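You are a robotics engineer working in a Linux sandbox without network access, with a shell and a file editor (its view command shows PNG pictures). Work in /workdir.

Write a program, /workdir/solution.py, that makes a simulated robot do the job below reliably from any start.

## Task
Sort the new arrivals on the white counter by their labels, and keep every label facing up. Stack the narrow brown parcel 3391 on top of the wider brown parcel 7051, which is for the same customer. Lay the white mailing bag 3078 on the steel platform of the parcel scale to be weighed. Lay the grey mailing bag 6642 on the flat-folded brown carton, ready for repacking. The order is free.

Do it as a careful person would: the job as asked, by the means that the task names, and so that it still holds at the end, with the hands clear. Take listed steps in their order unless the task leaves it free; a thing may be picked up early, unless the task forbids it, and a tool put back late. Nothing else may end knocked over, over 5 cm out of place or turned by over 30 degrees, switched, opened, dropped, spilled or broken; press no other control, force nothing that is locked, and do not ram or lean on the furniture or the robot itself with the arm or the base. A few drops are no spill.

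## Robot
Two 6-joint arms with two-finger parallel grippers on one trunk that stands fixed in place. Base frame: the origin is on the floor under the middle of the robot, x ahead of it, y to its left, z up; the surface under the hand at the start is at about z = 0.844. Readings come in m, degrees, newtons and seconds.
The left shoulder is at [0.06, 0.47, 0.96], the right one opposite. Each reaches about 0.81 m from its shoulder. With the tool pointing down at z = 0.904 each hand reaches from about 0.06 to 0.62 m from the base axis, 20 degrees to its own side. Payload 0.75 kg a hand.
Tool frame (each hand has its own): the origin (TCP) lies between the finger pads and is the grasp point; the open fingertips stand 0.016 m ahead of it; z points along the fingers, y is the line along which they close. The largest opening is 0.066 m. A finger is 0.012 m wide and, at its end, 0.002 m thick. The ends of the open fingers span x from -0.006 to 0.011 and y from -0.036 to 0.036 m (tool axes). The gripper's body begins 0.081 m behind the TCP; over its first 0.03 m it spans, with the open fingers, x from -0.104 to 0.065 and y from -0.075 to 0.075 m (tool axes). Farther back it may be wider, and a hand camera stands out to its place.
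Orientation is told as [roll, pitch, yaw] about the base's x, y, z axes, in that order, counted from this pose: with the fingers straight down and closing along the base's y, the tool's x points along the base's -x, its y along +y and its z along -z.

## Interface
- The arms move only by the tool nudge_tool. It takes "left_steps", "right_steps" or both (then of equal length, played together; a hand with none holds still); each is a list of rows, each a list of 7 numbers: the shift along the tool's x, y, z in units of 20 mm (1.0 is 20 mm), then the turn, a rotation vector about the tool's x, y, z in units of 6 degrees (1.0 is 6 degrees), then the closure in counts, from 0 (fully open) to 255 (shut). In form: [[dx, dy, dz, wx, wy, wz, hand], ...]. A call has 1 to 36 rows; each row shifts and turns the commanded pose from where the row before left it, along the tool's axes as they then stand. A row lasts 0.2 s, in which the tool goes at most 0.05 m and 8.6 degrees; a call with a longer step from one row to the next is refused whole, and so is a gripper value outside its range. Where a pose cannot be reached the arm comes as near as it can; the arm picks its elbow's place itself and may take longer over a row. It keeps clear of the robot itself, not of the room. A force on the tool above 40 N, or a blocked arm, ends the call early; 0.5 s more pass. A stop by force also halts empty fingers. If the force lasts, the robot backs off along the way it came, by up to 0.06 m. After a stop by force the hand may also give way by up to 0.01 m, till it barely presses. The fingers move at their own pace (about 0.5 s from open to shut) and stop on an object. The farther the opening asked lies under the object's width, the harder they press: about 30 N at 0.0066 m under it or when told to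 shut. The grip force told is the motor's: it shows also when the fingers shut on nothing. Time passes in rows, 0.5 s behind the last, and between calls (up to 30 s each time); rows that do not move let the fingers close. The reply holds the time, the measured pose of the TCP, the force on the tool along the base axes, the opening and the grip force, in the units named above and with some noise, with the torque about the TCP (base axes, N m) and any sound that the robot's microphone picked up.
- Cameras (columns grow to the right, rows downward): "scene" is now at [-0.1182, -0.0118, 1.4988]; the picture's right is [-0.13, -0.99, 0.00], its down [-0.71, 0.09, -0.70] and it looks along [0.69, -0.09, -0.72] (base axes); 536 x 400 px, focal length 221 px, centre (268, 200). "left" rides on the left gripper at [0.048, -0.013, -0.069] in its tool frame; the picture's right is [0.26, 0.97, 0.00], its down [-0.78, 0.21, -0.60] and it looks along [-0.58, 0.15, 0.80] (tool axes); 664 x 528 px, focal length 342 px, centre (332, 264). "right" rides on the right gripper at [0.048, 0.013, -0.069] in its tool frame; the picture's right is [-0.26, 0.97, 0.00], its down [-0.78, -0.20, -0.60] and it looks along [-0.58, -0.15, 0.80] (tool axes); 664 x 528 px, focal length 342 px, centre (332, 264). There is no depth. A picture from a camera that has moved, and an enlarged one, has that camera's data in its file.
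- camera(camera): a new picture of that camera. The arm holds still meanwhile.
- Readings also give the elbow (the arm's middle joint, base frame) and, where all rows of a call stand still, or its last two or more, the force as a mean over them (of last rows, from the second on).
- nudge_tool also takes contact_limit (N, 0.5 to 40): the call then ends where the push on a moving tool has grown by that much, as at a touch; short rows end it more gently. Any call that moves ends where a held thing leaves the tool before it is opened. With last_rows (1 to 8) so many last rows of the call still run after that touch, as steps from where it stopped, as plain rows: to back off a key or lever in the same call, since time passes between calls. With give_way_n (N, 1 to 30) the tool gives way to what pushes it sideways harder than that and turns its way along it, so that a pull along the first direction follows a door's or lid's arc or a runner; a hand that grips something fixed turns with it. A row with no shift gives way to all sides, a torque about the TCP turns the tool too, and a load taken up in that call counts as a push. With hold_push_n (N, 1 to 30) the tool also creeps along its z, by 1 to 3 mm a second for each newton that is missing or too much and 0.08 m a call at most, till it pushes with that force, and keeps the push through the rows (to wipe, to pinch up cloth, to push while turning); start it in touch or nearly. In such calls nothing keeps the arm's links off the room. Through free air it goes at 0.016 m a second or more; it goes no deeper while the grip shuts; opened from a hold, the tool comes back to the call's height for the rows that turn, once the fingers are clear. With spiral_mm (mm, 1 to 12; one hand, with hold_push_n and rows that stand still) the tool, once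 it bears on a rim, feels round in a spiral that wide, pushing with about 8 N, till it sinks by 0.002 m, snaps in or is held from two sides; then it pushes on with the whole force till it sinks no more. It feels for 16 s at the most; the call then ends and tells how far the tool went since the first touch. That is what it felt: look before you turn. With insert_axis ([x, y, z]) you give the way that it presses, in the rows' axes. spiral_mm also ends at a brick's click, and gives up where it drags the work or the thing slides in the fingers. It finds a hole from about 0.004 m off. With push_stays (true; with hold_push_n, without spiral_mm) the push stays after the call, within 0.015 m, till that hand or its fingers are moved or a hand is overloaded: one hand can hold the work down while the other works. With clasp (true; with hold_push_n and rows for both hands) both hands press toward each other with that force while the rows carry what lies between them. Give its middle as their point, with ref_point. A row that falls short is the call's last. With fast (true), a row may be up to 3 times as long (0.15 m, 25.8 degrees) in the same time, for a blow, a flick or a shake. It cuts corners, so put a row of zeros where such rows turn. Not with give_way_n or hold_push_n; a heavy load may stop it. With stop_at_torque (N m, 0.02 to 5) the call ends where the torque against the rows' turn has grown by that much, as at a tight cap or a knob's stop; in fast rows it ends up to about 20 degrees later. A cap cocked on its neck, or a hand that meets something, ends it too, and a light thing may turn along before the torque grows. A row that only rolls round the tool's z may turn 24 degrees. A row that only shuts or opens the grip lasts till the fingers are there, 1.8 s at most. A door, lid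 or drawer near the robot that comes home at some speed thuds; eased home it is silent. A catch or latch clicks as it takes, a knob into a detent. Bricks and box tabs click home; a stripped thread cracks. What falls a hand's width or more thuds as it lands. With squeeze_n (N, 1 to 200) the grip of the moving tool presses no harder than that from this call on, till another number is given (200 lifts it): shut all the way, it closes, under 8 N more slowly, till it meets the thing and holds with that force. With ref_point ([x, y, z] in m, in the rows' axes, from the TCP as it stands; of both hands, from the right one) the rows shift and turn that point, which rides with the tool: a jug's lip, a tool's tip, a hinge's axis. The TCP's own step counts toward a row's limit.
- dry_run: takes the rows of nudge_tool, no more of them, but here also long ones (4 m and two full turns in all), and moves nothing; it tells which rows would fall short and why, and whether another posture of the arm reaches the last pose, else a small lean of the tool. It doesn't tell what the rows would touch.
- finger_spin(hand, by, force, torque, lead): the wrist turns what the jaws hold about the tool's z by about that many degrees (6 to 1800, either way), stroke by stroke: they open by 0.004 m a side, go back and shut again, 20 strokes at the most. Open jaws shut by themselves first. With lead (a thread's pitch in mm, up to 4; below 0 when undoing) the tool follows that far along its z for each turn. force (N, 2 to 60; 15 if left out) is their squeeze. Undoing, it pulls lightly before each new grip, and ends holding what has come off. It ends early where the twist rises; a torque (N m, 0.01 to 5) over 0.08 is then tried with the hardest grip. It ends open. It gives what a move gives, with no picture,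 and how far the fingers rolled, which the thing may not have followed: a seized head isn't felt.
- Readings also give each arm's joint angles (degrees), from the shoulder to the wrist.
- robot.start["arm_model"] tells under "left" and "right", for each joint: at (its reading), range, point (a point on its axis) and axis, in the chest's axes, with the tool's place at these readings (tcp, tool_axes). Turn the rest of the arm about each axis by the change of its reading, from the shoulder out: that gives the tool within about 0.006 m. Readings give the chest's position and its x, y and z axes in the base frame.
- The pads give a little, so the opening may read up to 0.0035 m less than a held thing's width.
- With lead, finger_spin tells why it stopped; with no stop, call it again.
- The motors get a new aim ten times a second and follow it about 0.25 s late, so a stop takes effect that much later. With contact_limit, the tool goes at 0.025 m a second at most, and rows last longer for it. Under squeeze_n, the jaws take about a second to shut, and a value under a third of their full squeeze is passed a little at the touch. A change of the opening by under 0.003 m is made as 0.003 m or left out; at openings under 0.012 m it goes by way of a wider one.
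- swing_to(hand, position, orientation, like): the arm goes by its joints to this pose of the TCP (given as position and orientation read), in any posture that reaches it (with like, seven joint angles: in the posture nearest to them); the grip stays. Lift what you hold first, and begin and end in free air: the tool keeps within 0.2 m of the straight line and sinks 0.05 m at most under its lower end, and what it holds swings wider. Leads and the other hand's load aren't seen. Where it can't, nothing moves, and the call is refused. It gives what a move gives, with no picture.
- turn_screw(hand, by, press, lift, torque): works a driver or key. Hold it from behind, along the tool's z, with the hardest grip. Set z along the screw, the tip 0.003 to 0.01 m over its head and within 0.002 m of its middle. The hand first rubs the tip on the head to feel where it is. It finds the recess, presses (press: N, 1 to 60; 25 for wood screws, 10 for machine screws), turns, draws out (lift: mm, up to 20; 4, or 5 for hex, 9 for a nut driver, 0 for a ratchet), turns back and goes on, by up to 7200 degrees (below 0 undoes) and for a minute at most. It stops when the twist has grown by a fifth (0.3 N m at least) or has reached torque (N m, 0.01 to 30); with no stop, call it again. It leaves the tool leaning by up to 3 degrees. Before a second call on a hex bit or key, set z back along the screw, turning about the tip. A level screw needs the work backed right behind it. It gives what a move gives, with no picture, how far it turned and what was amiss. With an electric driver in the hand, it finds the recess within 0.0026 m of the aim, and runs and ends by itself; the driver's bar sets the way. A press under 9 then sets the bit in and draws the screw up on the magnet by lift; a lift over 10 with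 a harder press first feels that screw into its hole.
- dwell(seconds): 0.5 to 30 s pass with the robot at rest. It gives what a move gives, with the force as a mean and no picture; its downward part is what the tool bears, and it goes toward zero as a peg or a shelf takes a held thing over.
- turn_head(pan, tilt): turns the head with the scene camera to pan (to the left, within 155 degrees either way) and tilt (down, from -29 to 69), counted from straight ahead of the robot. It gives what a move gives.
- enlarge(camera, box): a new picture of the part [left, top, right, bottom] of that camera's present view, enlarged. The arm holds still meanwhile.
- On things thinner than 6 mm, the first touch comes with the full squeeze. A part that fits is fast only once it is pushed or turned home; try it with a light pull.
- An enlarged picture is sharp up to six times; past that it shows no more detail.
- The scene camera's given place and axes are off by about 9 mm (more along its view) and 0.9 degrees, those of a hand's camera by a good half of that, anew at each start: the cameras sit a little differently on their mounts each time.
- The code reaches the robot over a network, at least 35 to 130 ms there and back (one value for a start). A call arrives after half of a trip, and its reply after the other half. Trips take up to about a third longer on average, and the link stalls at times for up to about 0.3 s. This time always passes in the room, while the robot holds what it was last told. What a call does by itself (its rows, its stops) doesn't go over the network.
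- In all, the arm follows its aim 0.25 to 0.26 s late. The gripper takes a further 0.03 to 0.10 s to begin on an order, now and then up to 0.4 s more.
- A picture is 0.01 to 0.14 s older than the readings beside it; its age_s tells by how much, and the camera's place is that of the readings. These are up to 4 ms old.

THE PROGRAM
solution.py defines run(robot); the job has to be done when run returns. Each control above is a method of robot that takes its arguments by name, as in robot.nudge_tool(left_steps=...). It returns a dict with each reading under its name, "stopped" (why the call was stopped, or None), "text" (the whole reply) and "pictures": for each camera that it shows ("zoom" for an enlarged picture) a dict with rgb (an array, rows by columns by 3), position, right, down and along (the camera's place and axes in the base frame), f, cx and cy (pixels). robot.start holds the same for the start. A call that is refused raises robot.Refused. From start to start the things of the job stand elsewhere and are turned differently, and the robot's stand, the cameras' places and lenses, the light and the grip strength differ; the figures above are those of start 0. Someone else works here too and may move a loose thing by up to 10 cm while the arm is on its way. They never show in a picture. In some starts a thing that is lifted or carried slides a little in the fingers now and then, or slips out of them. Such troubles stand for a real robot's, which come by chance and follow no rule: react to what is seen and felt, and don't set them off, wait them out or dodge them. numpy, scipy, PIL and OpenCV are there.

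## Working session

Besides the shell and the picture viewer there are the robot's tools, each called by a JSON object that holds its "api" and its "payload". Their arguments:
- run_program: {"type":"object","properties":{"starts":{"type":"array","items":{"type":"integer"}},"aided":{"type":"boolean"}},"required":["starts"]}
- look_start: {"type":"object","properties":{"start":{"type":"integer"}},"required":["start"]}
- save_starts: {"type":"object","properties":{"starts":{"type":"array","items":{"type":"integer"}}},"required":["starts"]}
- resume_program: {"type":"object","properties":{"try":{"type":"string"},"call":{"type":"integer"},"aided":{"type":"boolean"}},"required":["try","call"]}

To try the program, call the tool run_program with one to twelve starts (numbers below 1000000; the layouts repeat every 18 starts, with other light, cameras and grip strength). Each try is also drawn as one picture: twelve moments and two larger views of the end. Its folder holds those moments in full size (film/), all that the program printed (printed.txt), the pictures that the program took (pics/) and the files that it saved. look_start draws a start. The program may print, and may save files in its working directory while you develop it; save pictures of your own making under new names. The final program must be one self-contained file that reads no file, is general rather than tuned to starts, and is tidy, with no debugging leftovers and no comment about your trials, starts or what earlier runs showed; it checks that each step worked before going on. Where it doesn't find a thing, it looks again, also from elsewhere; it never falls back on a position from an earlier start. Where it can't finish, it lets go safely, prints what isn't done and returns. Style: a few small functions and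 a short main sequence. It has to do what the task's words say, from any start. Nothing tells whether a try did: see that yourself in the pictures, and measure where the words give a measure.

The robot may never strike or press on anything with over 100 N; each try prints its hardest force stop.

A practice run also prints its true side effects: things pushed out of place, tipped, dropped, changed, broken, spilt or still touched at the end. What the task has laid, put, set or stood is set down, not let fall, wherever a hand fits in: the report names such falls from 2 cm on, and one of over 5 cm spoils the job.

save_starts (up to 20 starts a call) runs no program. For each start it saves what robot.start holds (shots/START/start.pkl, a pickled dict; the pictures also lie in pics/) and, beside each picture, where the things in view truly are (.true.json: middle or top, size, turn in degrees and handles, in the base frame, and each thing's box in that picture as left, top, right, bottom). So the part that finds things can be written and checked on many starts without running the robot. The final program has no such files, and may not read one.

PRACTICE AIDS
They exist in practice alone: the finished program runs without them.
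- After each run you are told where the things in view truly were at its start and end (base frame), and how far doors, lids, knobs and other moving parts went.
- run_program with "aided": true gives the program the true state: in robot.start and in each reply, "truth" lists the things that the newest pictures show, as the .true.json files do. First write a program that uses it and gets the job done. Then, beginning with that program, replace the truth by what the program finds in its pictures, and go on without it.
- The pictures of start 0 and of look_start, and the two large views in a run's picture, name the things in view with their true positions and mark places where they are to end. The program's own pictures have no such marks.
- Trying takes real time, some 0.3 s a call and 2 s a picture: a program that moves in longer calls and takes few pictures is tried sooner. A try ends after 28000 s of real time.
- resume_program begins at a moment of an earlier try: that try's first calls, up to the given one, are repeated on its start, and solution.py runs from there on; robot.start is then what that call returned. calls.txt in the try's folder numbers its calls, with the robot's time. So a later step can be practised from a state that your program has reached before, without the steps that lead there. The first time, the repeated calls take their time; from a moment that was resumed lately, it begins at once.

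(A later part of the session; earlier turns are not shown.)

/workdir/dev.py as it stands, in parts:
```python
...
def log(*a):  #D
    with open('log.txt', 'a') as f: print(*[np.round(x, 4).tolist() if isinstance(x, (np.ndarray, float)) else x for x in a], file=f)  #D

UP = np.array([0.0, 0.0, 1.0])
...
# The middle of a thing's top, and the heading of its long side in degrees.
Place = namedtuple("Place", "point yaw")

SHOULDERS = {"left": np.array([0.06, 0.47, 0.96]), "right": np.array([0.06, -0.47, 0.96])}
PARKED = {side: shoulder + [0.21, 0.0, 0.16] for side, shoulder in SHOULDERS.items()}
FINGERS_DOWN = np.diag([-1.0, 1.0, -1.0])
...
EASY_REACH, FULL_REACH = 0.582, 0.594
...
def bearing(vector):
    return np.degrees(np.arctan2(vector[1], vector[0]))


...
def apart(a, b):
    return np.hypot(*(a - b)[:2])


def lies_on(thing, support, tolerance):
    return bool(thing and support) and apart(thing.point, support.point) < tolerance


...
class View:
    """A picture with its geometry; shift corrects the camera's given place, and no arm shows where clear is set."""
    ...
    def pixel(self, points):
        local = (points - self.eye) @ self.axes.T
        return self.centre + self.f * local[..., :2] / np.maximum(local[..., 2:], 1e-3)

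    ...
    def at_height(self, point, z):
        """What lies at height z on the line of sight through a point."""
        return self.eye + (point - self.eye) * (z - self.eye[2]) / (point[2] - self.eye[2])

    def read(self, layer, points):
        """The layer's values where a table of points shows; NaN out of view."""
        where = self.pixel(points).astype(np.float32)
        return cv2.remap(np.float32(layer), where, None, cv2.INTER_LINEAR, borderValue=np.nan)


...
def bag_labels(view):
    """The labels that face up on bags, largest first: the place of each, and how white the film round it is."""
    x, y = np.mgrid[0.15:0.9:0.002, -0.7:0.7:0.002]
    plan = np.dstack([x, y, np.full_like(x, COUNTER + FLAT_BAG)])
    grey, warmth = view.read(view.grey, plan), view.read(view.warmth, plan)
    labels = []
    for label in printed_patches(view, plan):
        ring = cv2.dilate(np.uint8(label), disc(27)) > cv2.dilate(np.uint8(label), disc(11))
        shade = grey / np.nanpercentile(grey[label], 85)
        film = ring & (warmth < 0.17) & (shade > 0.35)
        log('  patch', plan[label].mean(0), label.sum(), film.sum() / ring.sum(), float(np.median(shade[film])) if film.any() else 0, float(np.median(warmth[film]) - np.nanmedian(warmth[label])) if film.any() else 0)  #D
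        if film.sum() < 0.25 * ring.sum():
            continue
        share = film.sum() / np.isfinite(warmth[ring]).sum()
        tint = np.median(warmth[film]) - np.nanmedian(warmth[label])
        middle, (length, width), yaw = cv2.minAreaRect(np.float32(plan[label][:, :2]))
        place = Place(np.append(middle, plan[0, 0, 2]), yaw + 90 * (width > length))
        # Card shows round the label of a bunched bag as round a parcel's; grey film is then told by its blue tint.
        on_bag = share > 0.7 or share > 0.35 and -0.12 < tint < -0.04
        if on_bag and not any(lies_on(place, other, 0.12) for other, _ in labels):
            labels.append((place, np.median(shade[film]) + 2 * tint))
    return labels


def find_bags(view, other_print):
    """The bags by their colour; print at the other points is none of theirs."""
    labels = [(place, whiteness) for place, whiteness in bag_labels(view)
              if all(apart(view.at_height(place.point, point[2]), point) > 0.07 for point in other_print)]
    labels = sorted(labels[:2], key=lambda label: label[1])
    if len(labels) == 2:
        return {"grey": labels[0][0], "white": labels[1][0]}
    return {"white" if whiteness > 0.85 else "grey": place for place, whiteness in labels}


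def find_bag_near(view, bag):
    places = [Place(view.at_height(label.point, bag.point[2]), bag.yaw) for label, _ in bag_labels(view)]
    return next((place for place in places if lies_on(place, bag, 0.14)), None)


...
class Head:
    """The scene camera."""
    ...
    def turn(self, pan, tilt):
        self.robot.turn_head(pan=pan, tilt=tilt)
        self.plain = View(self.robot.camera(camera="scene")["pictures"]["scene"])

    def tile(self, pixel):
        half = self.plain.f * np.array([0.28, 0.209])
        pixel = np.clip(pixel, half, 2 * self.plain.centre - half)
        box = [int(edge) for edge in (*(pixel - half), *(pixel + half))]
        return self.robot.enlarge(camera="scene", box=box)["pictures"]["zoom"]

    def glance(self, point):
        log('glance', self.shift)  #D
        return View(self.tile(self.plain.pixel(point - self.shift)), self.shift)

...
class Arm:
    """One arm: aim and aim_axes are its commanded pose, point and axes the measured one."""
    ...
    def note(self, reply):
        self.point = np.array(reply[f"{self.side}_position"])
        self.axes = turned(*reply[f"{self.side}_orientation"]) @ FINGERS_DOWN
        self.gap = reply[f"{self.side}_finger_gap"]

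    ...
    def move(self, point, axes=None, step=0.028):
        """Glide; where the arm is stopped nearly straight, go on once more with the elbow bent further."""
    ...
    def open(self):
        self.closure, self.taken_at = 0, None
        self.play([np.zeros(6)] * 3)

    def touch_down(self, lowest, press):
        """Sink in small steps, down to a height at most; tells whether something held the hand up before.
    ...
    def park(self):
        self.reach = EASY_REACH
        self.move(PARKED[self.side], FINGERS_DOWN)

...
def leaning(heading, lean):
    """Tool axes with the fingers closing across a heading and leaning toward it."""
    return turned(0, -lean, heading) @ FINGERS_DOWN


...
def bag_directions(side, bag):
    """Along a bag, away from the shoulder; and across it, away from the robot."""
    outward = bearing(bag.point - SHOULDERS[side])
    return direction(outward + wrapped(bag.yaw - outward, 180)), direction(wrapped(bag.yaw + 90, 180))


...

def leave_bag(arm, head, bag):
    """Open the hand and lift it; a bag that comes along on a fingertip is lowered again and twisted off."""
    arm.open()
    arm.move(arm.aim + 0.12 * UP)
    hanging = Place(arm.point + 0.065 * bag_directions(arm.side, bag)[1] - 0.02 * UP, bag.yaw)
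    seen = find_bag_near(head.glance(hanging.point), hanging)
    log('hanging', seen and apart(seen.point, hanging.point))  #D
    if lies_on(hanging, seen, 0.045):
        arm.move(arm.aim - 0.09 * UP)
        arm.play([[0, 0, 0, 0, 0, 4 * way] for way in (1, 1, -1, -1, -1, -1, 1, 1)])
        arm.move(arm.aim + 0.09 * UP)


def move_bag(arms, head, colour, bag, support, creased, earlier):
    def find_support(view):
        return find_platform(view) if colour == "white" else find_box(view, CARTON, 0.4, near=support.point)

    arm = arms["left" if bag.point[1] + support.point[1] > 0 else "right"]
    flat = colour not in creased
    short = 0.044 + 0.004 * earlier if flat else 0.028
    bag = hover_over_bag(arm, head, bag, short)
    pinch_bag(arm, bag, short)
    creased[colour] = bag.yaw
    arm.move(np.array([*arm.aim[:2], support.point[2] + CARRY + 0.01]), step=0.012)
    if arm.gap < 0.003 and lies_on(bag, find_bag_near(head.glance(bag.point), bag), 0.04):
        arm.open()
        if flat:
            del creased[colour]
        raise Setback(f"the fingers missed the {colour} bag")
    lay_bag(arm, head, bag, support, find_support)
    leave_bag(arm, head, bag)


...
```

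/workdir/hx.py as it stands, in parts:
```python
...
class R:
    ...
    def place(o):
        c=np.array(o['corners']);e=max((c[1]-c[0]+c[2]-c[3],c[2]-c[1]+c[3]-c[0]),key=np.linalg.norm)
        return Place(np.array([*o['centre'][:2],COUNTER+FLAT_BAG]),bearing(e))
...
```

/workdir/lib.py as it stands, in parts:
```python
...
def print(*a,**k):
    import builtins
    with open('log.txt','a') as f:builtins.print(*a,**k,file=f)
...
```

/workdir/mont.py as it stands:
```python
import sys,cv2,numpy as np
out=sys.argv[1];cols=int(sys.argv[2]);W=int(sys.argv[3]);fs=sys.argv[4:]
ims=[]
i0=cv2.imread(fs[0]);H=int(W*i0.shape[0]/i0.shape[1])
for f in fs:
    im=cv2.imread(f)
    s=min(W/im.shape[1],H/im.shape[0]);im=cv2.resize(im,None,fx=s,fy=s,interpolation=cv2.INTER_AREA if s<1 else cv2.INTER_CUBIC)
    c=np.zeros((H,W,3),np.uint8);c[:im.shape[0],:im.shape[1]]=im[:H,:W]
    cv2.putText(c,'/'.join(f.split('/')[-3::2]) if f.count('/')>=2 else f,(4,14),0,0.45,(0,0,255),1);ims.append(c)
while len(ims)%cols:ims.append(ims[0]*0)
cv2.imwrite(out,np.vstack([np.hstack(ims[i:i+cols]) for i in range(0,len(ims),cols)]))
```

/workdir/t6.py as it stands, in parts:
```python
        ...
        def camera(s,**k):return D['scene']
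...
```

View /workdir/v/wz.png

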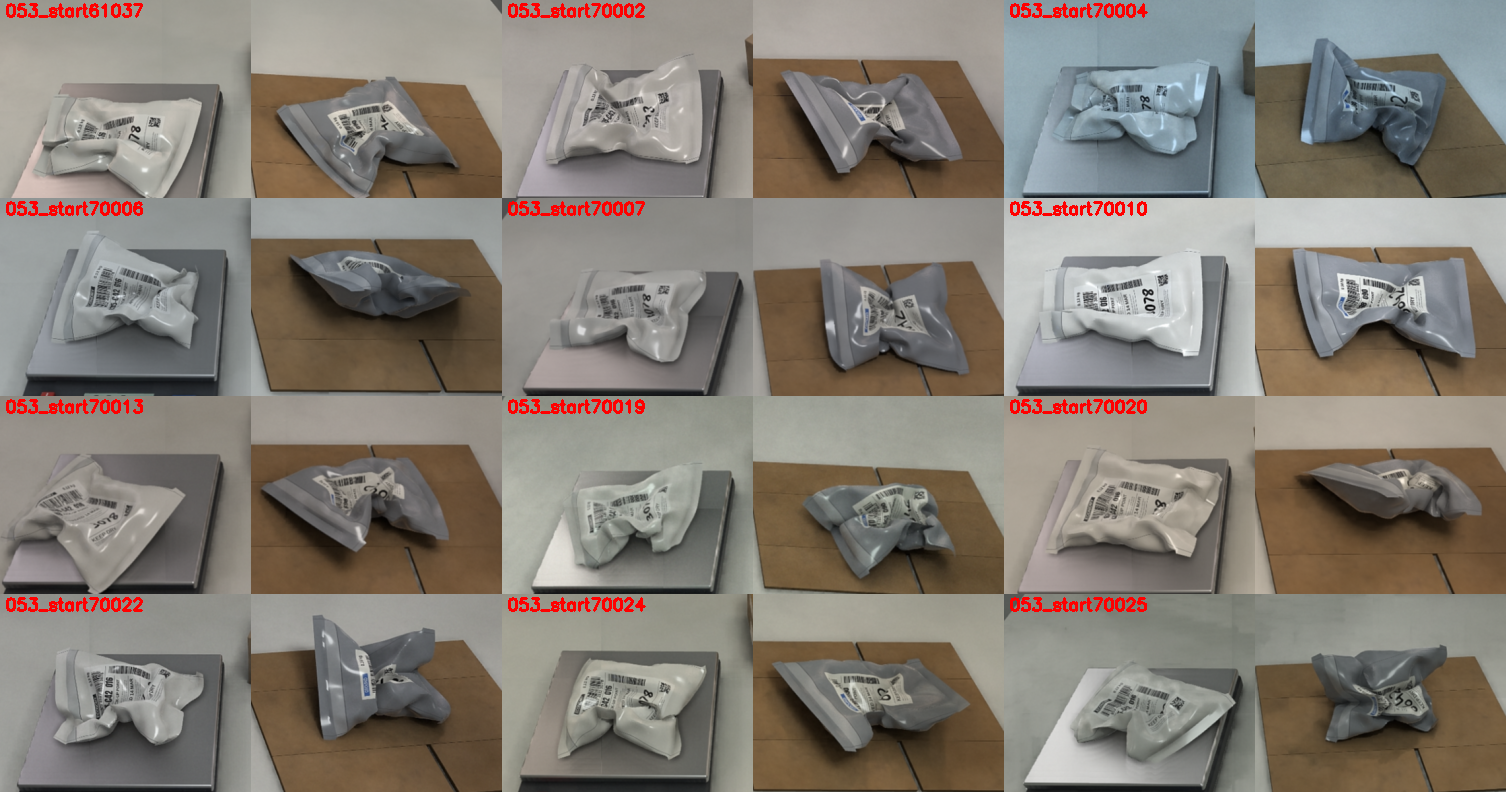

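```bash
cd /workdir && cat > s4.py <<'EOF'

import os
S=int(os.getcwd().split('start')[1])
SHIFTS={70006:[-0.0133, 0.0103, -0.008],70020:[0.0209, 0.0095, -0.0189],70022:[0.0115, 0.0065, -0.0123],70002:[-0.005, -0.0073, 0.0244],80010:[-0.0086, -0.0111, 0.0077],86008:[0,0,0]}
def run(robot):
    a=Arm.__new__(Arm); a.robot,a.side,a.reach,a.closure,a.taken_at=robot,'right',EASY_REACH,0,None
    a.note(robot.dwell(seconds=0.5)); a.aim=a.point; a.aim_axes=a.axes
    head=Head(robot); head.turn(0,47); head.shift=np.array(SHIFTS[S])
    ims=[]; P=np.array([0.41,-0.39,0.886])
    def snap():
        a.park()
        t=head.tile(head.plain.pixel(P-head.shift));v=View(t,head.shift);u=v.pixel(P)
        ims.append(cv2.resize(cv2.getRectSubPix(t['rgb'],(380,300),(float(u[0]),float(u[1]))),(266,210),interpolation=cv2.INTER_AREA))
        return find_bag_near(v,Place(P,90))
    bag=snap()
    for k in range(3):
        if not bag: break
        p=bag.point+[-BACK,0.01,0]
        a.closure=255
        a.move(p+0.11*UP,leaning(0,0)); a.move(p+0.01*UP,step=0.012)
        print(a.touch_down(0.855,0.008),a.point)
        a.open(); a.move(a.aim+0.12*UP)
        bag=snap()
    cv2.imwrite('seq.png',np.hstack(ims)[...,::-1])
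BACK=0.025
EOF
cat dev.py s4.py > solution.py
```

```text
(no output)
```

{"api": "resume_program", "payload": {"try": "053_start70020", "call": 140}}

```text
start 70020: the program ran to its end; ended at 163 s after 5 calls; force stops 0; side effects: none; picture: runs/063_start70020/film.png
truly, at the start (base frame, m): parcel middle [0.368, -0.059, 0.881], turned 175.0 degrees; parcel middle [0.557, -0.042, 0.891], turned -128.0 degrees; mailing bag middle [0.624, 0.199, 0.854]; scale platform top [0.399, 0.23, 0.888], turned -90.0 degrees; mailing bag middle [0.641, -0.33, 0.857]; flat-folded carton middle [0.38, -0.37, 0.847], turned -90.0 degrees; scale tare key middle [0.254, 0.15, 0.877], slid to -0.0 (shut 0.0, open 0.002); parcel scale middle [0.37, 0.23, 0.866], turned -90.0 degrees; scale power switch middle [0.255, 0.315, 0.879], turned to 12.0 degrees (shut -12.0, open 12.0)
truly, at the end (base frame, m): parcel middle [0.562, -0.042, 0.976], turned -132.0 degrees; parcel middle [0.557, -0.042, 0.891], turned -128.0 degrees; mailing bag middle [0.402, 0.22, 0.911]; mailing bag middle [0.4, -0.363, 0.889]; flat-folded carton middle [0.38, -0.37, 0.847], turned -90.0 degrees; scale power switch middle [0.255, 0.315, 0.879], turned to 12.0 degrees (shut -12.0, open 12.0); parcel scale middle [0.37, 0.23, 0.866], turned -90.0 degrees; scale tare key middle [0.254, 0.15, 0.877], slid to -0.0 (shut 0.0, open 0.002)
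truly, parts that move: scale tare key slides from 0 (shut) to 2 (open) mm: -0 at the start, -0 to -0 on the way, -0 at the end; scale power switch turns from -12 (shut) to 12 (open) degrees: 12 at the start, 12 to 12 on the way, 12 at the end
```

{"api": "resume_program", "payload": {"try": "053_start70006", "call": 167}}

```text
start 70006: the program ran to its end; ended at 189 s after 5 calls; force stops 0; side effects: none; picture: runs/064_start70006/film.png
truly, at the start (base frame, m): parcel middle [0.396, -0.112, 0.881], turned 135.0 degrees; parcel middle [0.592, -0.085, 0.891], turned -172.0 degrees; mailing bag middle [0.624, 0.148, 0.854]; scale platform top [0.399, 0.18, 0.888], turned -90.0 degrees; mailing bag middle [0.641, -0.38, 0.857]; flat-folded carton middle [0.38, -0.42, 0.847], turned -90.0 degrees; scale tare key middle [0.254, 0.1, 0.877], slid to -0.0 (shut 0.0, open 0.002); parcel scale middle [0.37, 0.18, 0.866], turned -90.0 degrees; scale power switch middle [0.255, 0.265, 0.879], turned to 12.0 degrees (shut -12.0, open 12.0)
truly, at the end (base frame, m): parcel middle [0.593, -0.09, 0.976], turned 146.0 degrees; parcel middle [0.592, -0.085, 0.891], turned -172.0 degrees; mailing bag middle [0.396, 0.174, 0.912]; scale platform top [0.399, 0.18, 0.888], turned -90.0 degrees; mailing bag middle [0.387, -0.408, 0.888]; flat-folded carton middle [0.38, -0.42, 0.847], turned -90.0 degrees; scale power switch middle [0.255, 0.265, 0.879], turned to 12.0 degrees (shut -12.0, open 12.0); parcel scale middle [0.37, 0.18, 0.866], turned -90.0 degrees; scale tare key middle [0.254, 0.1, 0.877], slid to -0.0 (shut 0.0, open 0.002)
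truly, parts that move: scale tare key slides from 0 (shut) to 2 (open) mm: -0 at the start, -0 to -0 on the way, -0 at the end; scale power switch turns from -12 (shut) to 12 (open) degrees: 12 at the start, 12 to 12 on the way, 12 at the end
```

{"api": "resume_program", "payload": {"try": "053_start70022", "call": 194}}

```text
start 70022: the program ran to its end; ended at 233 s after 22 calls; force stops 0; side effects: none; picture: runs/065_start70022/film.png
truly, at the start (base frame, m): parcel middle [0.309, -0.114, 0.881], turned 157.0 degrees; parcel middle [0.531, -0.09, 0.891], turned 164.0 degrees; mailing bag middle [0.624, 0.149, 0.854]; scale platform top [0.399, 0.18, 0.888], turned -90.0 degrees; mailing bag middle [0.638, -0.382, 0.855]; flat-folded carton middle [0.413, -0.419, 0.847], turned -85.0 degrees; scale tare key middle [0.254, 0.1, 0.877], slid to -0.0 (shut 0.0, open 0.002); parcel scale middle [0.37, 0.18, 0.866], turned -90.0 degrees; scale power switch middle [0.255, 0.265, 0.879], turned to 12.0 degrees (shut -12.0, open 12.0)
truly, at the end (base frame, m): parcel middle [0.536, -0.091, 0.976], turned 165.0 degrees; parcel middle [0.531, -0.09, 0.891], turned 164.0 degrees; mailing bag middle [0.404, 0.18, 0.912]; mailing bag middle [0.441, -0.38, 0.877]; flat-folded carton middle [0.412, -0.419, 0.847], turned -85.0 degrees; scale power switch middle [0.255, 0.265, 0.879], turned to 12.0 degrees (shut -12.0, open 12.0); parcel scale middle [0.37, 0.18, 0.866], turned -90.0 degrees; scale tare key middle [0.254, 0.1, 0.877], slid to -0.0 (shut 0.0, open 0.002)
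truly, parts that move: scale tare key slides from 0 (shut) to 2 (open) mm: -0 at the start, -0 to -0 on the way, -0 at the end; scale power switch turns from -12 (shut) to 12 (open) degrees: 12 at the start, 12 to 12 on the way, 12 at the end
True [ 0.4422 -0.4015  0.8685]
```

{"api": "resume_program", "payload": {"try": "057_start80010", "call": 146}}

```text
start 80010: the program ran to its end; ended at 212 s after 58 calls; force stops 0; side effects: none; picture: runs/066_start80010/film.png
truly, at the start (base frame, m): parcel middle [0.368, -0.059, 0.881], turned 175.0 degrees; parcel middle [0.557, -0.042, 0.891], turned -128.0 degrees; mailing bag middle [0.624, 0.199, 0.854]; scale platform top [0.399, 0.23, 0.888], turned -90.0 degrees; mailing bag middle [0.641, -0.33, 0.857]; flat-folded carton middle [0.38, -0.37, 0.847], turned -90.0 degrees; scale tare key middle [0.254, 0.15, 0.877], slid to -0.0 (shut 0.0, open 0.002); parcel scale middle [0.37, 0.23, 0.866], turned -90.0 degrees; scale power switch middle [0.255, 0.315, 0.879], turned to 12.0 degrees (shut -12.0, open 12.0)
truly, at the end (base frame, m): parcel middle [0.567, -0.042, 0.976], turned -130.0 degrees; parcel middle [0.557, -0.042, 0.891], turned -128.0 degrees; mailing bag middle [0.409, 0.231, 0.911]; scale platform top [0.399, 0.23, 0.888], turned -90.0 degrees; mailing bag middle [0.392, -0.442, 0.872]; flat-folded carton middle [0.38, -0.37, 0.847], turned -90.0 degrees; scale power switch middle [0.255, 0.315, 0.879], turned to 12.0 degrees (shut -12.0, open 12.0); parcel scale middle [0.37, 0.23, 0.866], turned -90.0 degrees; scale tare key middle [0.254, 0.15, 0.877], slid to -0.0 (shut 0.0, open 0.002)
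truly, parts that move: scale tare key slides from 0 (shut) to 2 (open) mm: -0 at the start, -0 to -0 on the way, -0 at the end; scale power switch turns from -12 (shut) to 12 (open) degrees: 12 at the start, 12 to 12 on the way, 12 at the end
True [ 0.3799 -0.3695  0.8684]
True [ 0.3409 -0.3503  0.867 ]
True [ 0.345  -0.3865  0.8683]
```

```bash
cd /workdir && python3 mont.py v/m.png 1 1064 runs/066*/seq.png runs/063*/seq.png runs/064*/seq.png runs/065*/seq.png; grep patch runs/06[3-6]*/log.txt; grep -c . runs/053_start700{06,20}/log.txt; grep "^THING\|^panorama\|patch" runs/053_start70020/log.txt | tail -12; cat runs/053_start70006/printed.txt
```

```text
runs/063_start70020/log.txt:  patch [0.4171, -0.4145, 0.87] 818 0.6805 0.8331 -0.0166
runs/065_start70022/log.txt:  patch [0.4699, -0.4199, 0.87] 833 0.9499 0.6074 -0.0643
runs/065_start70022/log.txt:  patch [0.364, -0.3229, 0.87] 472 0.1968 0.9256 -0.2552
runs/066_start80010/log.txt:  patch [0.4051, -0.3873, 0.87] 914 0.6976 0.6667 -0.0749
runs/066_start80010/log.txt:  patch [0.3761, -0.3675, 0.87] 1299 0.8654 0.7481 -0.0806
runs/066_start80010/log.txt:  patch [0.3778, -0.4189, 0.87] 2190 0.7023 0.7142 -0.0797
runs/066_start80010/log.txt:  patch [0.3926, -0.4478, 0.87] 2158 0.7838 0.6764 -0.0819
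runs/053_start70006/log.txt:243
runs/053_start70020/log.txt:206
  patch [0.6401, -0.3288, 0.87] 1636 0.6342 0.6789 -0.0737
  patch [0.4393, -0.4026, 0.87] 419 0.6909 0.883 -0.0536
panorama [0.386, -0.3711, 0.85, 0.0, 0.0, -89.6955] 0.9505 [0.0209, 0.0095, -0.0189]
  patch [0.4469, 0.2428, 0.87] 1821 1.0 0.9265 0.0152
  patch [0.7825, -0.0759, 0.87] 1369 0.3684 0.823 0.0067
  patch [0.429, -0.4133, 0.87] 677 0.8555 0.7594 -0.0433
THING narrow [0.5622, -0.0411, 1.012] -40.766
THING wide [0.5604, -0.044, 0.938] 141.8996
THING white [0.3955, 0.2126, 0.93] 90.0
THING platform [0.4003, 0.2276, 0.888] 89.8787
THING grey [0.4195, -0.4033, 0.886] 92.5448
THING carton [0.3862, -0.371, 0.85] -89.6496
All sorted.
```

View /workdir/v/m.png

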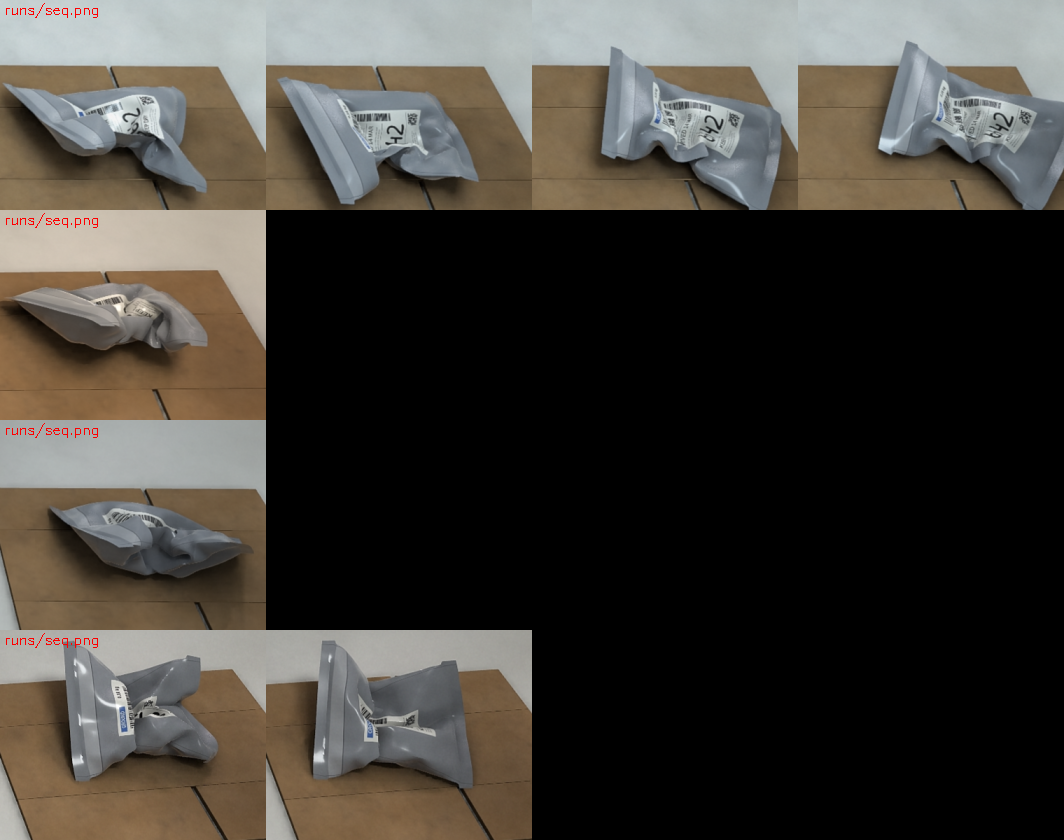

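```bash
cd /workdir && python3 - <<'EOF'
s=open('s4.py').read()
s=s.replace("""        if not bag: break
        p=bag.point+[-BACK,0.01,0]""","""        p=bag.point+[-BACK,0.015,0] if bag else np.array({70020:[0.38,-0.362,0.886],70006:[0.375,-0.412,0.886],86008:[0.44,-0.44,0.886],70002:[0.38,-0.365,0.886]}[S])""")
open('s4.py','w').write(s)
EOF
cat dev.py s4.py > solution.py
```

```text
(no output)
```

{"api": "resume_program", "payload": {"try": "053_start70020", "call": 140}}

```text
start 70020: the program ran to its end; ended at 232 s after 59 calls; force stops 0; side effects: none; picture: runs/067_start70020/film.png
truly, at the start (base frame, m): parcel middle [0.368, -0.059, 0.881], turned 175.0 degrees; parcel middle [0.557, -0.042, 0.891], turned -128.0 degrees; mailing bag middle [0.624, 0.199, 0.854]; scale platform top [0.399, 0.23, 0.888], turned -90.0 degrees; mailing bag middle [0.641, -0.33, 0.857]; flat-folded carton middle [0.38, -0.37, 0.847], turned -90.0 degrees; scale tare key middle [0.254, 0.15, 0.877], slid to -0.0 (shut 0.0, open 0.002); parcel scale middle [0.37, 0.23, 0.866], turned -90.0 degrees; scale power switch middle [0.255, 0.315, 0.879], turned to 12.0 degrees (shut -12.0, open 12.0)
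truly, at the end (base frame, m): parcel middle [0.562, -0.042, 0.976], turned -132.0 degrees; parcel middle [0.557, -0.042, 0.891], turned -128.0 degrees; mailing bag middle [0.402, 0.22, 0.911]; mailing bag middle [0.374, -0.351, 0.872]; flat-folded carton middle [0.38, -0.37, 0.847], turned -90.0 degrees; scale power switch middle [0.255, 0.315, 0.879], turned to 12.0 degrees (shut -12.0, open 12.0); parcel scale middle [0.37, 0.23, 0.866], turned -90.0 degrees; scale tare key middle [0.254, 0.15, 0.877], slid to -0.0 (shut 0.0, open 0.002)
truly, parts that move: scale tare key slides from 0 (shut) to 2 (open) mm: -0 at the start, -0 to -0 on the way, -0 at the end; scale power switch turns from -12 (shut) to 12 (open) degrees: 12 at the start, 12 to 12 on the way, 12 at the end
True [ 0.3891 -0.361   0.8686]
True [ 0.3838 -0.3464  0.8678]
True [ 0.375  -0.3313  0.8683]
```

{"api": "resume_program", "payload": {"try": "053_start70006", "call": 167}}

```text
start 70006: the program ran to its end; ended at 248 s after 52 calls; force stops 1, the hardest at 44 N; side effects: none; picture: runs/068_start70006/film.png
truly, at the start (base frame, m): parcel middle [0.396, -0.112, 0.881], turned 135.0 degrees; parcel middle [0.592, -0.085, 0.891], turned -172.0 degrees; mailing bag middle [0.624, 0.148, 0.854]; scale platform top [0.399, 0.18, 0.888], turned -90.0 degrees; mailing bag middle [0.641, -0.38, 0.857]; flat-folded carton middle [0.38, -0.42, 0.847], turned -90.0 degrees; scale tare key middle [0.254, 0.1, 0.877], slid to -0.0 (shut 0.0, open 0.002); parcel scale middle [0.37, 0.18, 0.866], turned -90.0 degrees; scale power switch middle [0.255, 0.265, 0.879], turned to 12.0 degrees (shut -12.0, open 12.0)
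truly, at the end (base frame, m): parcel middle [0.593, -0.09, 0.976], turned 146.0 degrees; parcel middle [0.592, -0.085, 0.891], turned -172.0 degrees; mailing bag middle [0.396, 0.174, 0.912]; scale platform top [0.399, 0.18, 0.888], turned -90.0 degrees; mailing bag middle [0.375, -0.406, 0.881]; flat-folded carton middle [0.38, -0.42, 0.847], turned -90.0 degrees; scale power switch middle [0.255, 0.265, 0.879], turned to 12.0 degrees (shut -12.0, open 12.0); parcel scale middle [0.37, 0.18, 0.866], turned -90.0 degrees; scale tare key middle [0.254, 0.1, 0.877], slid to -0.0 (shut 0.0, open 0.002)
truly, parts that move: scale tare key slides from 0 (shut) to 2 (open) mm: -0 at the start, -0 to -0 on the way, -0 at the end; scale power switch turns from -12 (shut) to 12 (open) degrees: 12 at the start, 12 to 12 on the way, 12 at the end
True [ 0.3818 -0.4126  0.8701]
True [ 0.3614 -0.3707  0.8698]
True [ 0.3689 -0.409   0.8684]
```

{"api": "resume_program", "payload": {"try": "057_start70002", "call": 139}}

```text
start 70002: the program ran to its end; ended at 222 s after 58 calls; force stops 0; side effects: none; picture: runs/069_start70002/film.png
truly, at the start (base frame, m): parcel middle [0.368, -0.059, 0.881], turned 175.0 degrees; parcel middle [0.557, -0.042, 0.891], turned -128.0 degrees; mailing bag middle [0.624, 0.198, 0.854]; scale platform top [0.399, 0.23, 0.888], turned -90.0 degrees; mailing bag middle [0.641, -0.33, 0.857]; flat-folded carton middle [0.38, -0.37, 0.847], turned -90.0 degrees; scale tare key middle [0.254, 0.15, 0.877], slid to -0.0 (shut 0.0, open 0.002); parcel scale middle [0.37, 0.23, 0.866], turned -90.0 degrees; scale power switch middle [0.255, 0.315, 0.879], turned to 12.0 degrees (shut -12.0, open 12.0)
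truly, at the end (base frame, m): parcel middle [0.562, -0.042, 0.976], turned -136.0 degrees; parcel middle [0.557, -0.042, 0.891], turned -128.0 degrees; mailing bag middle [0.396, 0.238, 0.907]; scale platform top [0.399, 0.23, 0.888], turned -90.0 degrees; mailing bag middle [0.356, -0.393, 0.873]; flat-folded carton middle [0.38, -0.37, 0.847], turned -90.0 degrees; scale power switch middle [0.255, 0.315, 0.879], turned to 12.0 degrees (shut -12.0, open 12.0); parcel scale middle [0.37, 0.23, 0.866], turned -90.0 degrees; scale tare key middle [0.254, 0.15, 0.877], slid to -0.0 (shut 0.0, open 0.002)
truly, parts that move: scale tare key slides from 0 (shut) to 2 (open) mm: -0 at the start, -0 to -0 on the way, -0 at the end; scale power switch turns from -12 (shut) to 12 (open) degrees: 12 at the start, 12 to 12 on the way, 12 at the end
True [ 0.384  -0.3596  0.8701]
True [ 0.3565 -0.3184  0.8685]
True [ 0.3249 -0.3349  0.8685]
```

```bash
cd /workdir && python3 mont.py v/m.png 1 1064 runs/067*/seq.png runs/068*/seq.png runs/069*/seq.png; grep patch runs/06[7-9]*/log.txt
```

```text
runs/067_start70020/log.txt:  patch [0.4177, -0.4145, 0.87] 842 0.6671 0.8356 -0.0112
runs/067_start70020/log.txt:  patch [0.4096, -0.372, 0.87] 1606 0.9522 0.7042 -0.0786
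runs/067_start70020/log.txt:  patch [0.4036, -0.361, 0.87] 1685 0.8939 0.674 -0.077
runs/067_start70020/log.txt:  patch [0.3886, -0.3576, 0.87] 2000 0.7388 0.6935 -0.0737
runs/068_start70006/log.txt:  patch [0.3892, -0.3924, 0.87] 3450 0.3508 0.5997 -0.0575
runs/068_start70006/log.txt:  patch [0.4147, -0.4311, 0.87] 1560 0.7963 0.587 -0.0741
runs/068_start70006/log.txt:  patch [0.3295, -0.4113, 0.87] 416 0.4397 0.9812 -0.0865
runs/068_start70006/log.txt:  patch [0.3923, -0.4133, 0.87] 2789 0.4082 0.5747 -0.074
runs/069_start70002/log.txt:  patch [0.4083, -0.3849, 0.87] 888 0.8882 0.6683 -0.0659
runs/069_start70002/log.txt:  patch [0.381, -0.3532, 0.87] 2093 0.8318 0.7149 -0.0711
runs/069_start70002/log.txt:  patch [0.3583, -0.3547, 0.87] 3504 0.6057 0.7059 -0.0641
runs/069_start70002/log.txt:  patch [0.3493, -0.3733, 0.87] 3667 0.5764 0.7351 -0.0639
```

View /workdir/v/m.png

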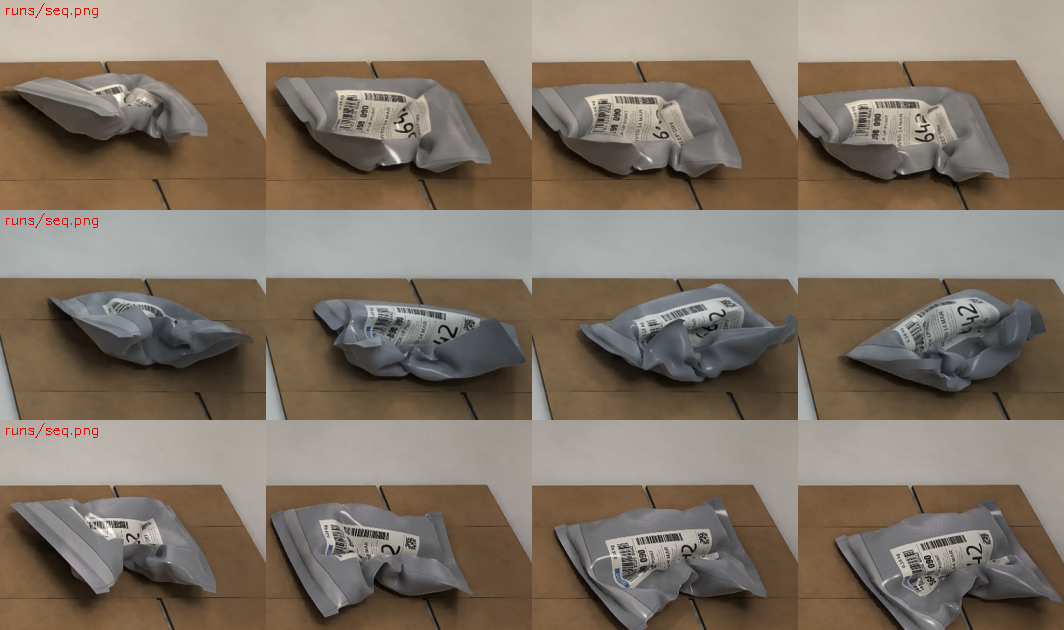

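```bash
cd /workdir && grep -B9 -A2 "stopped" runs/068_start70006/log.txt | cut -c1-200; echo; grep -B5 "stopped" runs/062_start8600[04]/log.txt | cut -d: -f2- | cut -c1-200; sed -n 3,14p runs/067_start70020/log.txt | cut -c1-130
```

```text
  r 232.6 aim [0.3687, -0.4019, 0.996] err [-10.8, -10.8, -15.1] [-0.1, -0.1, -0.0] F [-7.0, -2.6, 0.2] gap 0.0 25.5 q [11, -8, 0, 115, 0, 74, 11]  
  r 234.9 aim [0.3687, -0.4019, 0.896] err [-6.2, -9.6, -12.8] [-0.0, -0.6, -0.0] F [1.0, -0.5, 7.6] gap 0.0 25.6 q [11, 1, 0, 125, 0, 54, 11]  
  r 235.7 aim [0.3687, -0.4019, 0.892] err [-5.9, -9.4, -13.3] [-0.0, -0.7, -0.0] F [1.3, -0.1, 8.5] gap 0.0 25.4 q [11, 1, 0, 126, 0, 52, 11]  
  r 236.5 aim [0.3687, -0.4019, 0.888] err [-4.6, -9.1, -12.3] [0.1, -0.9, 0.0] F [2.1, -1.5, 9.5] gap 0.0 25.4 q [11, 2, 0, 126, 0, 52, 11]  
  r 237.3 aim [0.3687, -0.4019, 0.884] err [-4.1, -8.9, -11.3] [0.1, -1.0, 0.0] F [2.2, -1.8, 10.5] gap 0.0 25.2 q [11, 2, 0, 126, 0, 51, 11]  
  r 238.0 aim [0.3687, -0.4019, 0.88] err [-3.8, -8.4, -11.1] [0.2, -1.1, 0.0] F [2.0, -1.1, 11.9] gap 0.0 25.6 q [11, 3, 0, 126, 0, 50, 11]  
  r 238.8 aim [0.3687, -0.4019, 0.876] err [-2.8, -8.4, -7.7] [0.2, -1.5, 0.1] F [0.5, -0.3, 22.5] gap 0.0 25.6 q [11, 3, 0, 126, 0, 50, 11]  
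  r 239.6 aim [0.3687, -0.4019, 0.872] err [-2.0, -8.0, -4.3] [0.3, -1.8, 0.1] F [-2.0, -1.7, 28.1] gap 0.0 26.0 q [11, 3, 0, 126, 0, 49, 11]  
  r 240.5 aim [0.3687, -0.4019, 0.868] err [-1.1, -7.8, -0.9] [0.4, -2.2, 0.0] F [-2.6, -2.0, 39.0] gap 0.0 25.3 q [11, 3, 0, 127, 0, 48, 11]  
  r 241.4 aim [0.3687, -0.4019, 0.864] err [0.2, -7.1, 4.4] [0.5, -2.8, -0.1] F [-1.0, 0.0, 5.8] gap 0.0 25.7 q [11, 2, 0, 127, 0, 48, 11] stopped in row 1 (right hand): the force on the tool passed i
  r 243.8 aim [0.3689, -0.409, 0.8684] err [0.5, 1.2, 1.4] [-0.2, -0.2, -0.0] F [2.4, 0.8, 3.9] gap 0.0635 0.0 q [12, 2, 0, 126, 0, 48, 12]  
  r 245.4 aim [0.3689, -0.409, 0.9884] err [-1.6, -0.2, -10.1] [-0.3, 1.5, 0.1] F [1.2, 0.4, -7.7] gap 0.0657 0.0 q [11, -7, 0, 114, 0, 72, 11]  

runs/062_start86000/log.txt-  r 140.9 aim [0.3476, -0.3746, 0.867] err [5.9, 5.7, 10.7] [1.4, -1.3, -0.1] F [5.4, 2.6, 14.8] gap 0.0 19.4 q [18, 1, 0, 126, 1, 51, 18]  
runs/062_start86000/log.txt-  r 141.7 aim [0.3476, -0.3746, 0.863] err [6.8, 6.4, 12.3] [1.6, -1.5, -0.2] F [6.1, 2.8, 17.7] gap 0.0 20.0 q [18, 2, 0, 126, 1, 50, 18]  
runs/062_start86000/log.txt-  r 142.5 aim [0.3476, -0.3746, 0.859] err [6.7, 6.2, 12.9] [1.6, -1.6, -0.2] F [6.8, 4.1, 17.7] gap 0.0 19.1 q [18, 2, 0, 127, 1, 50, 18]  
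runs/062_start86000/log.txt-  r 143.3 aim [0.3476, -0.3746, 0.855] err [7.7, 5.4, 14.3] [1.5, -2.0, -0.1] F [5.0, 0.6, 21.4] gap 0.0 19.1 q [18, 2, 0, 127, 1, 49, 18]  
runs/062_start86000/log.txt-  r 144.2 aim [0.3476, -0.3746, 0.851] err [8.1, 5.1, 17.7] [1.6, -2.2, -0.1] F [1.9, -0.6, 31.8] gap 0.0 19.7 q [18, 2, 0, 127, 1, 48, 18]  
  r 145.3 aim [0.3476, -0.3746, 0.847] err [9.0, 5.6, 22.6] [1.8, -2.8, 0.1] F [-0.5, 0.1, 8.9] gap 0.0 19.8 q [18, 2, 0, 127, 1, 48, 17] stopped in row 1 (right hand): the force on the tool passed it
--
runs/062_start86004/log.txt-  r 131.7 aim [0.3816, -0.3726, 0.883] err [-6.4, -2.6, -10.6] [0.5, -0.9, -0.2] F [4.2, 0.1, 12.2] gap 0.0 24.8 q [17, 5, 0, 122, 0, 52, 15]  
runs/062_start86004/log.txt-  r 132.5 aim [0.3816, -0.3726, 0.879] err [-5.1, -2.3, -8.2] [0.5, -1.2, -0.2] F [4.1, -0.3, 17.8] gap 0.0 24.6 q [17, 6, 0, 122, 0, 51, 15]  
runs/062_start86004/log.txt-  r 133.3 aim [0.3816, -0.3726, 0.875] err [-4.6, -1.3, -5.5] [0.7, -1.6, -0.2] F [0.8, 1.8, 23.0] gap 0.0 24.2 q [17, 6, 0, 122, 0, 51, 15]  
runs/062_start86004/log.txt-  r 134.2 aim [0.3816, -0.3726, 0.871] err [-3.2, -0.5, -2.5] [0.9, -2.0, -0.1] F [-1.0, 1.5, 32.8] gap 0.0 24.3 q [17, 6, 0, 122, 0, 50, 15]  
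runs/062_start86004/log.txt-  r 135.0 aim [0.3816, -0.3726, 0.867] err [-0.4, 0.4, 1.6] [1.1, -2.9, 0.1] F [-3.6, -0.8, 32.6] gap 0.0 24.2 q [17, 6, 0, 122, 0, 49, 15]  
  r 136.2 aim [0.3816, -0.3726, 0.863] err [0.6, 0.7, 6.9] [1.3, -3.4, 0.2] F [-0.7, 0.6, 7.8] gap 0.0 23.7 q [17, 5, 0, 122, 0, 49, 15] stopped in row 1 (right hand): the force on the tool passed its
  r 165.4 aim [0.38, -0.362, 0.996] err [-3.1, -3.3, 7.7] [-0.1, -0.3, -0.3] F [-12.7, -5.4, -4.5] gap 0.0 18.7 q [18, -4, 0, 105,
  r 167.8 aim [0.38, -0.362, 0.896] err [4.9, -0.3, 13.2] [0.2, -1.3, -0.2] F [3.0, 0.6, 6.7] gap 0.0 18.8 q [18, 3, 0, 116, 0, 59
  r 168.7 aim [0.38, -0.362, 0.892] err [4.8, -0.6, 12.9] [0.2, -1.3, -0.2] F [3.1, 0.4, 7.5] gap 0.0 18.8 q [18, 4, 0, 117, 0, 58
  r 169.5 aim [0.38, -0.362, 0.888] err [4.8, -0.5, 12.7] [0.2, -1.3, -0.2] F [3.6, 0.7, 7.6] gap 0.0 18.7 q [18, 4, 0, 117, 0, 58
  r 170.3 aim [0.38, -0.362, 0.884] err [5.0, -0.5, 12.4] [0.2, -1.3, -0.2] F [4.3, 0.6, 7.4] gap 0.0 18.6 q [18, 4, 0, 117, 0, 57
  r 171.1 aim [0.38, -0.362, 0.88] err [5.2, -0.3, 12.5] [0.2, -1.3, -0.2] F [4.0, 1.3, 6.7] gap 0.0 18.5 q [18, 5, 0, 118, 0, 56,
  r 172.0 aim [0.38, -0.362, 0.876] err [5.5, -0.2, 12.6] [0.2, -1.3, -0.2] F [3.3, 1.1, 7.2] gap 0.0 18.8 q [18, 5, 0, 118, 0, 56
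  r 172.8 aim [0.38, -0.362, 0.872] err [5.8, -0.2, 13.1] [0.3, -1.3, -0.2] F [3.0, 0.3, 7.2] gap 0.0 18.7 q [18, 6, 0, 118, 0, 55
  r 173.6 aim [0.38, -0.362, 0.868] err [5.5, -0.2, 13.4] [0.2, -1.3, -0.3] F [3.2, 1.2, 6.8] gap 0.0 19.3 q [18, 6, 0, 118, 0, 54
  r 174.5 aim [0.38, -0.362, 0.864] err [5.9, -0.3, 13.8] [0.3, -1.3, -0.3] F [4.1, 0.6, 7.1] gap 0.0 18.4 q [18, 7, 0, 119, 0, 53
  r 175.3 aim [0.38, -0.362, 0.86] err [5.8, -0.2, 13.9] [0.3, -1.4, -0.3] F [3.9, 1.6, 8.1] gap 0.0 19.3 q [18, 7, 0, 119, 0, 52,
  r 176.1 aim [0.38, -0.362, 0.856] err [6.4, -0.2, 14.4] [0.3, -1.5, -0.3] F [3.8, 0.6, 8.6] gap 0.0 19.1 q [18, 8, 0, 119, 0, 52
```

```bash
cd /workdir && cp dev.py dev_057.py && python3 - <<'EOF'
s=open('dev.py').read()
def rep(a,b):
    global s
    assert s.count(a)==1,(a,s.count(a))
    s=s.replace(a,b)
rep('''Place = namedtuple("Place", "point yaw")
''','''Place = namedtuple("Place", "point yaw")
# A bag's label: where it is, how white the film round it is, and how much of it shows in square metres.
Label = namedtuple("Label", "place whiteness area")
''')
rep('''    """The labels that face up on bags, largest first: the place of each, and how white the film round it is."""''',
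    '''    """The labels that face up on bags, the largest first."""''')
rep('''        if on_bag and not any(lies_on(place, other, 0.12) for other, _ in labels):
            labels.append((place, np.median(shade[film]) + 2 * tint))''',
'''        if on_bag and not any(lies_on(place, other.place, 0.12) for other in labels):
            labels.append(Label(place, np.median(shade[film]) + 2 * tint, label.sum() * 0.002 ** 2))''')
rep('''    labels = [(place, whiteness) for place, whiteness in bag_labels(view)
              if all(apart(view.at_height(place.point, point[2]), point) > 0.07 for point in other_print)]
    labels = sorted(labels[:2], key=lambda label: label[1])
    if len(labels) == 2:
        return {"grey": labels[0][0], "white": labels[1][0]}
    return {"white" if whiteness > 0.85 else "grey": place for place, whiteness in labels}
''','''    labels = [label for label in bag_labels(view)
              if all(apart(view.at_height(label.place.point, point[2]), point) > 0.07 for point in other_print)]
    labels = sorted(labels[:2], key=lambda label: label.whiteness)
    if len(labels) == 2:
        return {"grey": labels[0].place, "white": labels[1].place}
    return {"white" if label.whiteness > 0.85 else "grey": label.place for label in labels}
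''')
rep('''    places = [Place(view.at_height(label.point, bag.point[2]), bag.yaw) for label, _ in bag_labels(view)]
    return next((place for place in places if lies_on(place, bag, 0.14)), None)
''','''    places = [Place(view.at_height(label.place.point, bag.point[2]), bag.yaw) for label in bag_labels(view)]
    return next((place for place in places if lies_on(place, bag, 0.14)), None)


def label_lies_open(view, spot):
    """Whether most of a bag's label shows near a spot."""
    log('open?', [(round(l.area / 4e-6), round(apart(view.at_height(l.place.point, spot[2]), spot), 3)) for l in bag_labels(view)])  #D
    return any(label.area > 0.0046 and apart(view.at_height(label.place.point, spot[2]), spot) < 0.1
               for label in bag_labels(view))
''')
a=s.index('def leave_bag'); b=s.index('def move_bag')
s=s[:a]+'''def smooth_bag(arm, spot, heading, surface):
    """Sink the shut fingers into the bag's crease and spread them along its length."""
    arm.closure = 255
    arm.move(spot + 0.1 * UP, leaning(heading, 0))
    arm.move(spot, step=0.012)
    arm.touch_down(surface + 0.022, 0.008)
    arm.open()


def leave_bag(arm, head, bag, support):
    """Open the hand and lift it; a bag that stays bunched, tilted or caught on a finger is smoothed out."""
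    across = bag_directions(arm.side, bag)[1]
    spot = arm.aim + 0.022 * across
    arm.open()
    for tries_left in (2, 1, 0):
        arm.move(arm.aim + 0.12 * UP)
        if not tries_left or label_lies_open(head.glance(spot), spot):
            return
        log('smooth')  #D
        smooth_bag(arm, spot, bearing(across), support.point[2])


'''+s[b:]
rep("    leave_bag(arm, head, bag)\n","    leave_bag(arm, head, bag, support)\n")
open('dev.py','w').write(s)
EOF
cat > s5.py <<'EOF'

import os
S=int(os.getcwd().split('start')[1])
def run(robot):
    aim,shift={63006:([0.3833,-0.3196,0.89],[0,0,0]),66006:([0.3607,-0.3517,0.886],[0.0075,0,-0.008])}[S]
    a=Arm.__new__(Arm); a.robot,a.side,a.reach,a.closure,a.taken_at=robot,'right',EASY_REACH,0,None
    a.note(robot.start); a.aim=np.array(aim); a.aim_axes=a.axes
    head=Head(robot); head.plain=View(robot.camera(camera='scene')['pictures']['scene']); head.shift=np.array(shift)
    ims=[]; t0=head.tile
    def tile(px):
        t=t0(px); ims.append(cv2.resize(t['rgb'],(400,300))); return t
    head.tile=tile
    leave_bag(a,head,Place(np.array([0.65,-0.31,0.87]),90),Place(np.array([0.4,-0.33,0.85]),90))
    head.glance(np.array(aim)); a.park(); head.glance(np.array(aim))
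    cv2.imwrite('seq.png',np.hstack(ims)[...,::-1])
EOF
cat dev.py s5.py > solution.py
for r in 053 057; do for f in runs/${r}_*/log.txt; do grep -B1 "^hanging" $f | grep -o "\] [0-9]* \|^glance" | tr -d ']' | tr '\n' ' '; echo -n "| "; done; echo; done
```

```text
 1813   1621  |  1627   690  |  1572   1937  |  2029  glance |  1964   1468  |  2177   2034  |  1162   1309  |  1863   1842  |  1863   419  |  2244   694  |  2356   1313  |  405   535  | 
 1554   682  |  1785   1668  |  2315   2107  |  549   1621  |  1754   1417  |  2108   1999  |  2004   1391  |  1824   1522  |  1163   1727  |  1939   1424  |  1661   987  |  2152   1468  | 
```

{"api": "resume_program", "payload": {"try": "046_start63006", "call": 39}}

```text
start 63006: the program ran to its end; ended at 66 s after 19 calls; force stops 0; side effects: none; picture: runs/070_start63006/film.png
truly, at the start (base frame, m): parcel middle [0.393, 0.126, 0.881], turned 58.0 degrees; parcel middle [0.66, 0.112, 0.891], turned 47.0 degrees; mailing bag middle [0.624, 0.349, 0.854]; scale platform top [0.399, 0.38, 0.888], turned -90.0 degrees; mailing bag middle [0.638, -0.182, 0.855]; flat-folded carton middle [0.394, -0.308, 0.847], turned -90.0 degrees; scale tare key middle [0.254, 0.3, 0.877], slid to -0.0 (shut 0.0, open 0.002); parcel scale middle [0.37, 0.38, 0.866], turned -90.0 degrees; scale power switch middle [0.255, 0.465, 0.879], turned to 12.0 degrees (shut -12.0, open 12.0)
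truly, at the end (base frame, m): parcel middle [0.393, 0.126, 0.881], turned 58.0 degrees; parcel middle [0.66, 0.112, 0.891], turned 47.0 degrees; mailing bag middle [0.624, 0.349, 0.854]; scale platform top [0.399, 0.38, 0.888], turned -90.0 degrees; mailing bag middle [0.427, -0.316, 0.875]; flat-folded carton middle [0.394, -0.308, 0.847], turned -90.0 degrees; scale power switch middle [0.255, 0.465, 0.879], turned to 12.0 degrees (shut -12.0, open 12.0); parcel scale middle [0.37, 0.38, 0.866], turned -90.0 degrees; scale tare key middle [0.254, 0.3, 0.877], slid to -0.0 (shut 0.0, open 0.002)
truly, parts that move: scale tare key slides from 0 (shut) to 2 (open) mm: -0 at the start, -0 to -0 on the way, -0 at the end; scale power switch turns from -12 (shut) to 12 (open) degrees: 12 at the start, 12 to 12 on the way, 12 at the end
```

{"api": "resume_program", "payload": {"try": "054_start66006", "call": 36}}

```text
start 66006: the program ran to its end; ended at 69 s after 19 calls; force stops 0; side effects: mailer is still touched; picture: runs/071_start66006/film.png
truly, at the start (base frame, m): parcel middle [0.368, -0.059, 0.881], turned 175.0 degrees; parcel middle [0.557, -0.042, 0.891], turned -128.0 degrees; mailing bag middle [0.624, 0.199, 0.854]; scale platform top [0.399, 0.23, 0.888], turned -90.0 degrees; mailing bag middle [0.641, -0.33, 0.857]; flat-folded carton middle [0.38, -0.37, 0.847], turned -90.0 degrees; scale tare key middle [0.254, 0.15, 0.877], slid to -0.0 (shut 0.0, open 0.002); parcel scale middle [0.37, 0.23, 0.866], turned -90.0 degrees; scale power switch middle [0.255, 0.315, 0.879], turned to 12.0 degrees (shut -12.0, open 12.0)
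truly, at the end (base frame, m): parcel middle [0.368, -0.059, 0.881], turned 175.0 degrees; parcel middle [0.557, -0.042, 0.891], turned -128.0 degrees; mailing bag middle [0.624, 0.199, 0.854]; scale platform top [0.399, 0.23, 0.888], turned -90.0 degrees; mailing bag middle [0.266, -0.452, 1.073]; flat-folded carton middle [0.38, -0.37, 0.847], turned -90.0 degrees; scale power switch middle [0.255, 0.315, 0.879], turned to 12.0 degrees (shut -12.0, open 12.0); parcel scale middle [0.37, 0.23, 0.866], turned -90.0 degrees; scale tare key middle [0.254, 0.15, 0.877], slid to -0.0 (shut 0.0, open 0.002)
truly, parts that move: scale tare key slides from 0 (shut) to 2 (open) mm: -0 at the start, -0 to -0 on the way, -0 at the end; scale power switch turns from -12 (shut) to 12 (open) degrees: 12 at the start, 12 to 12 on the way, 12 at the end
```

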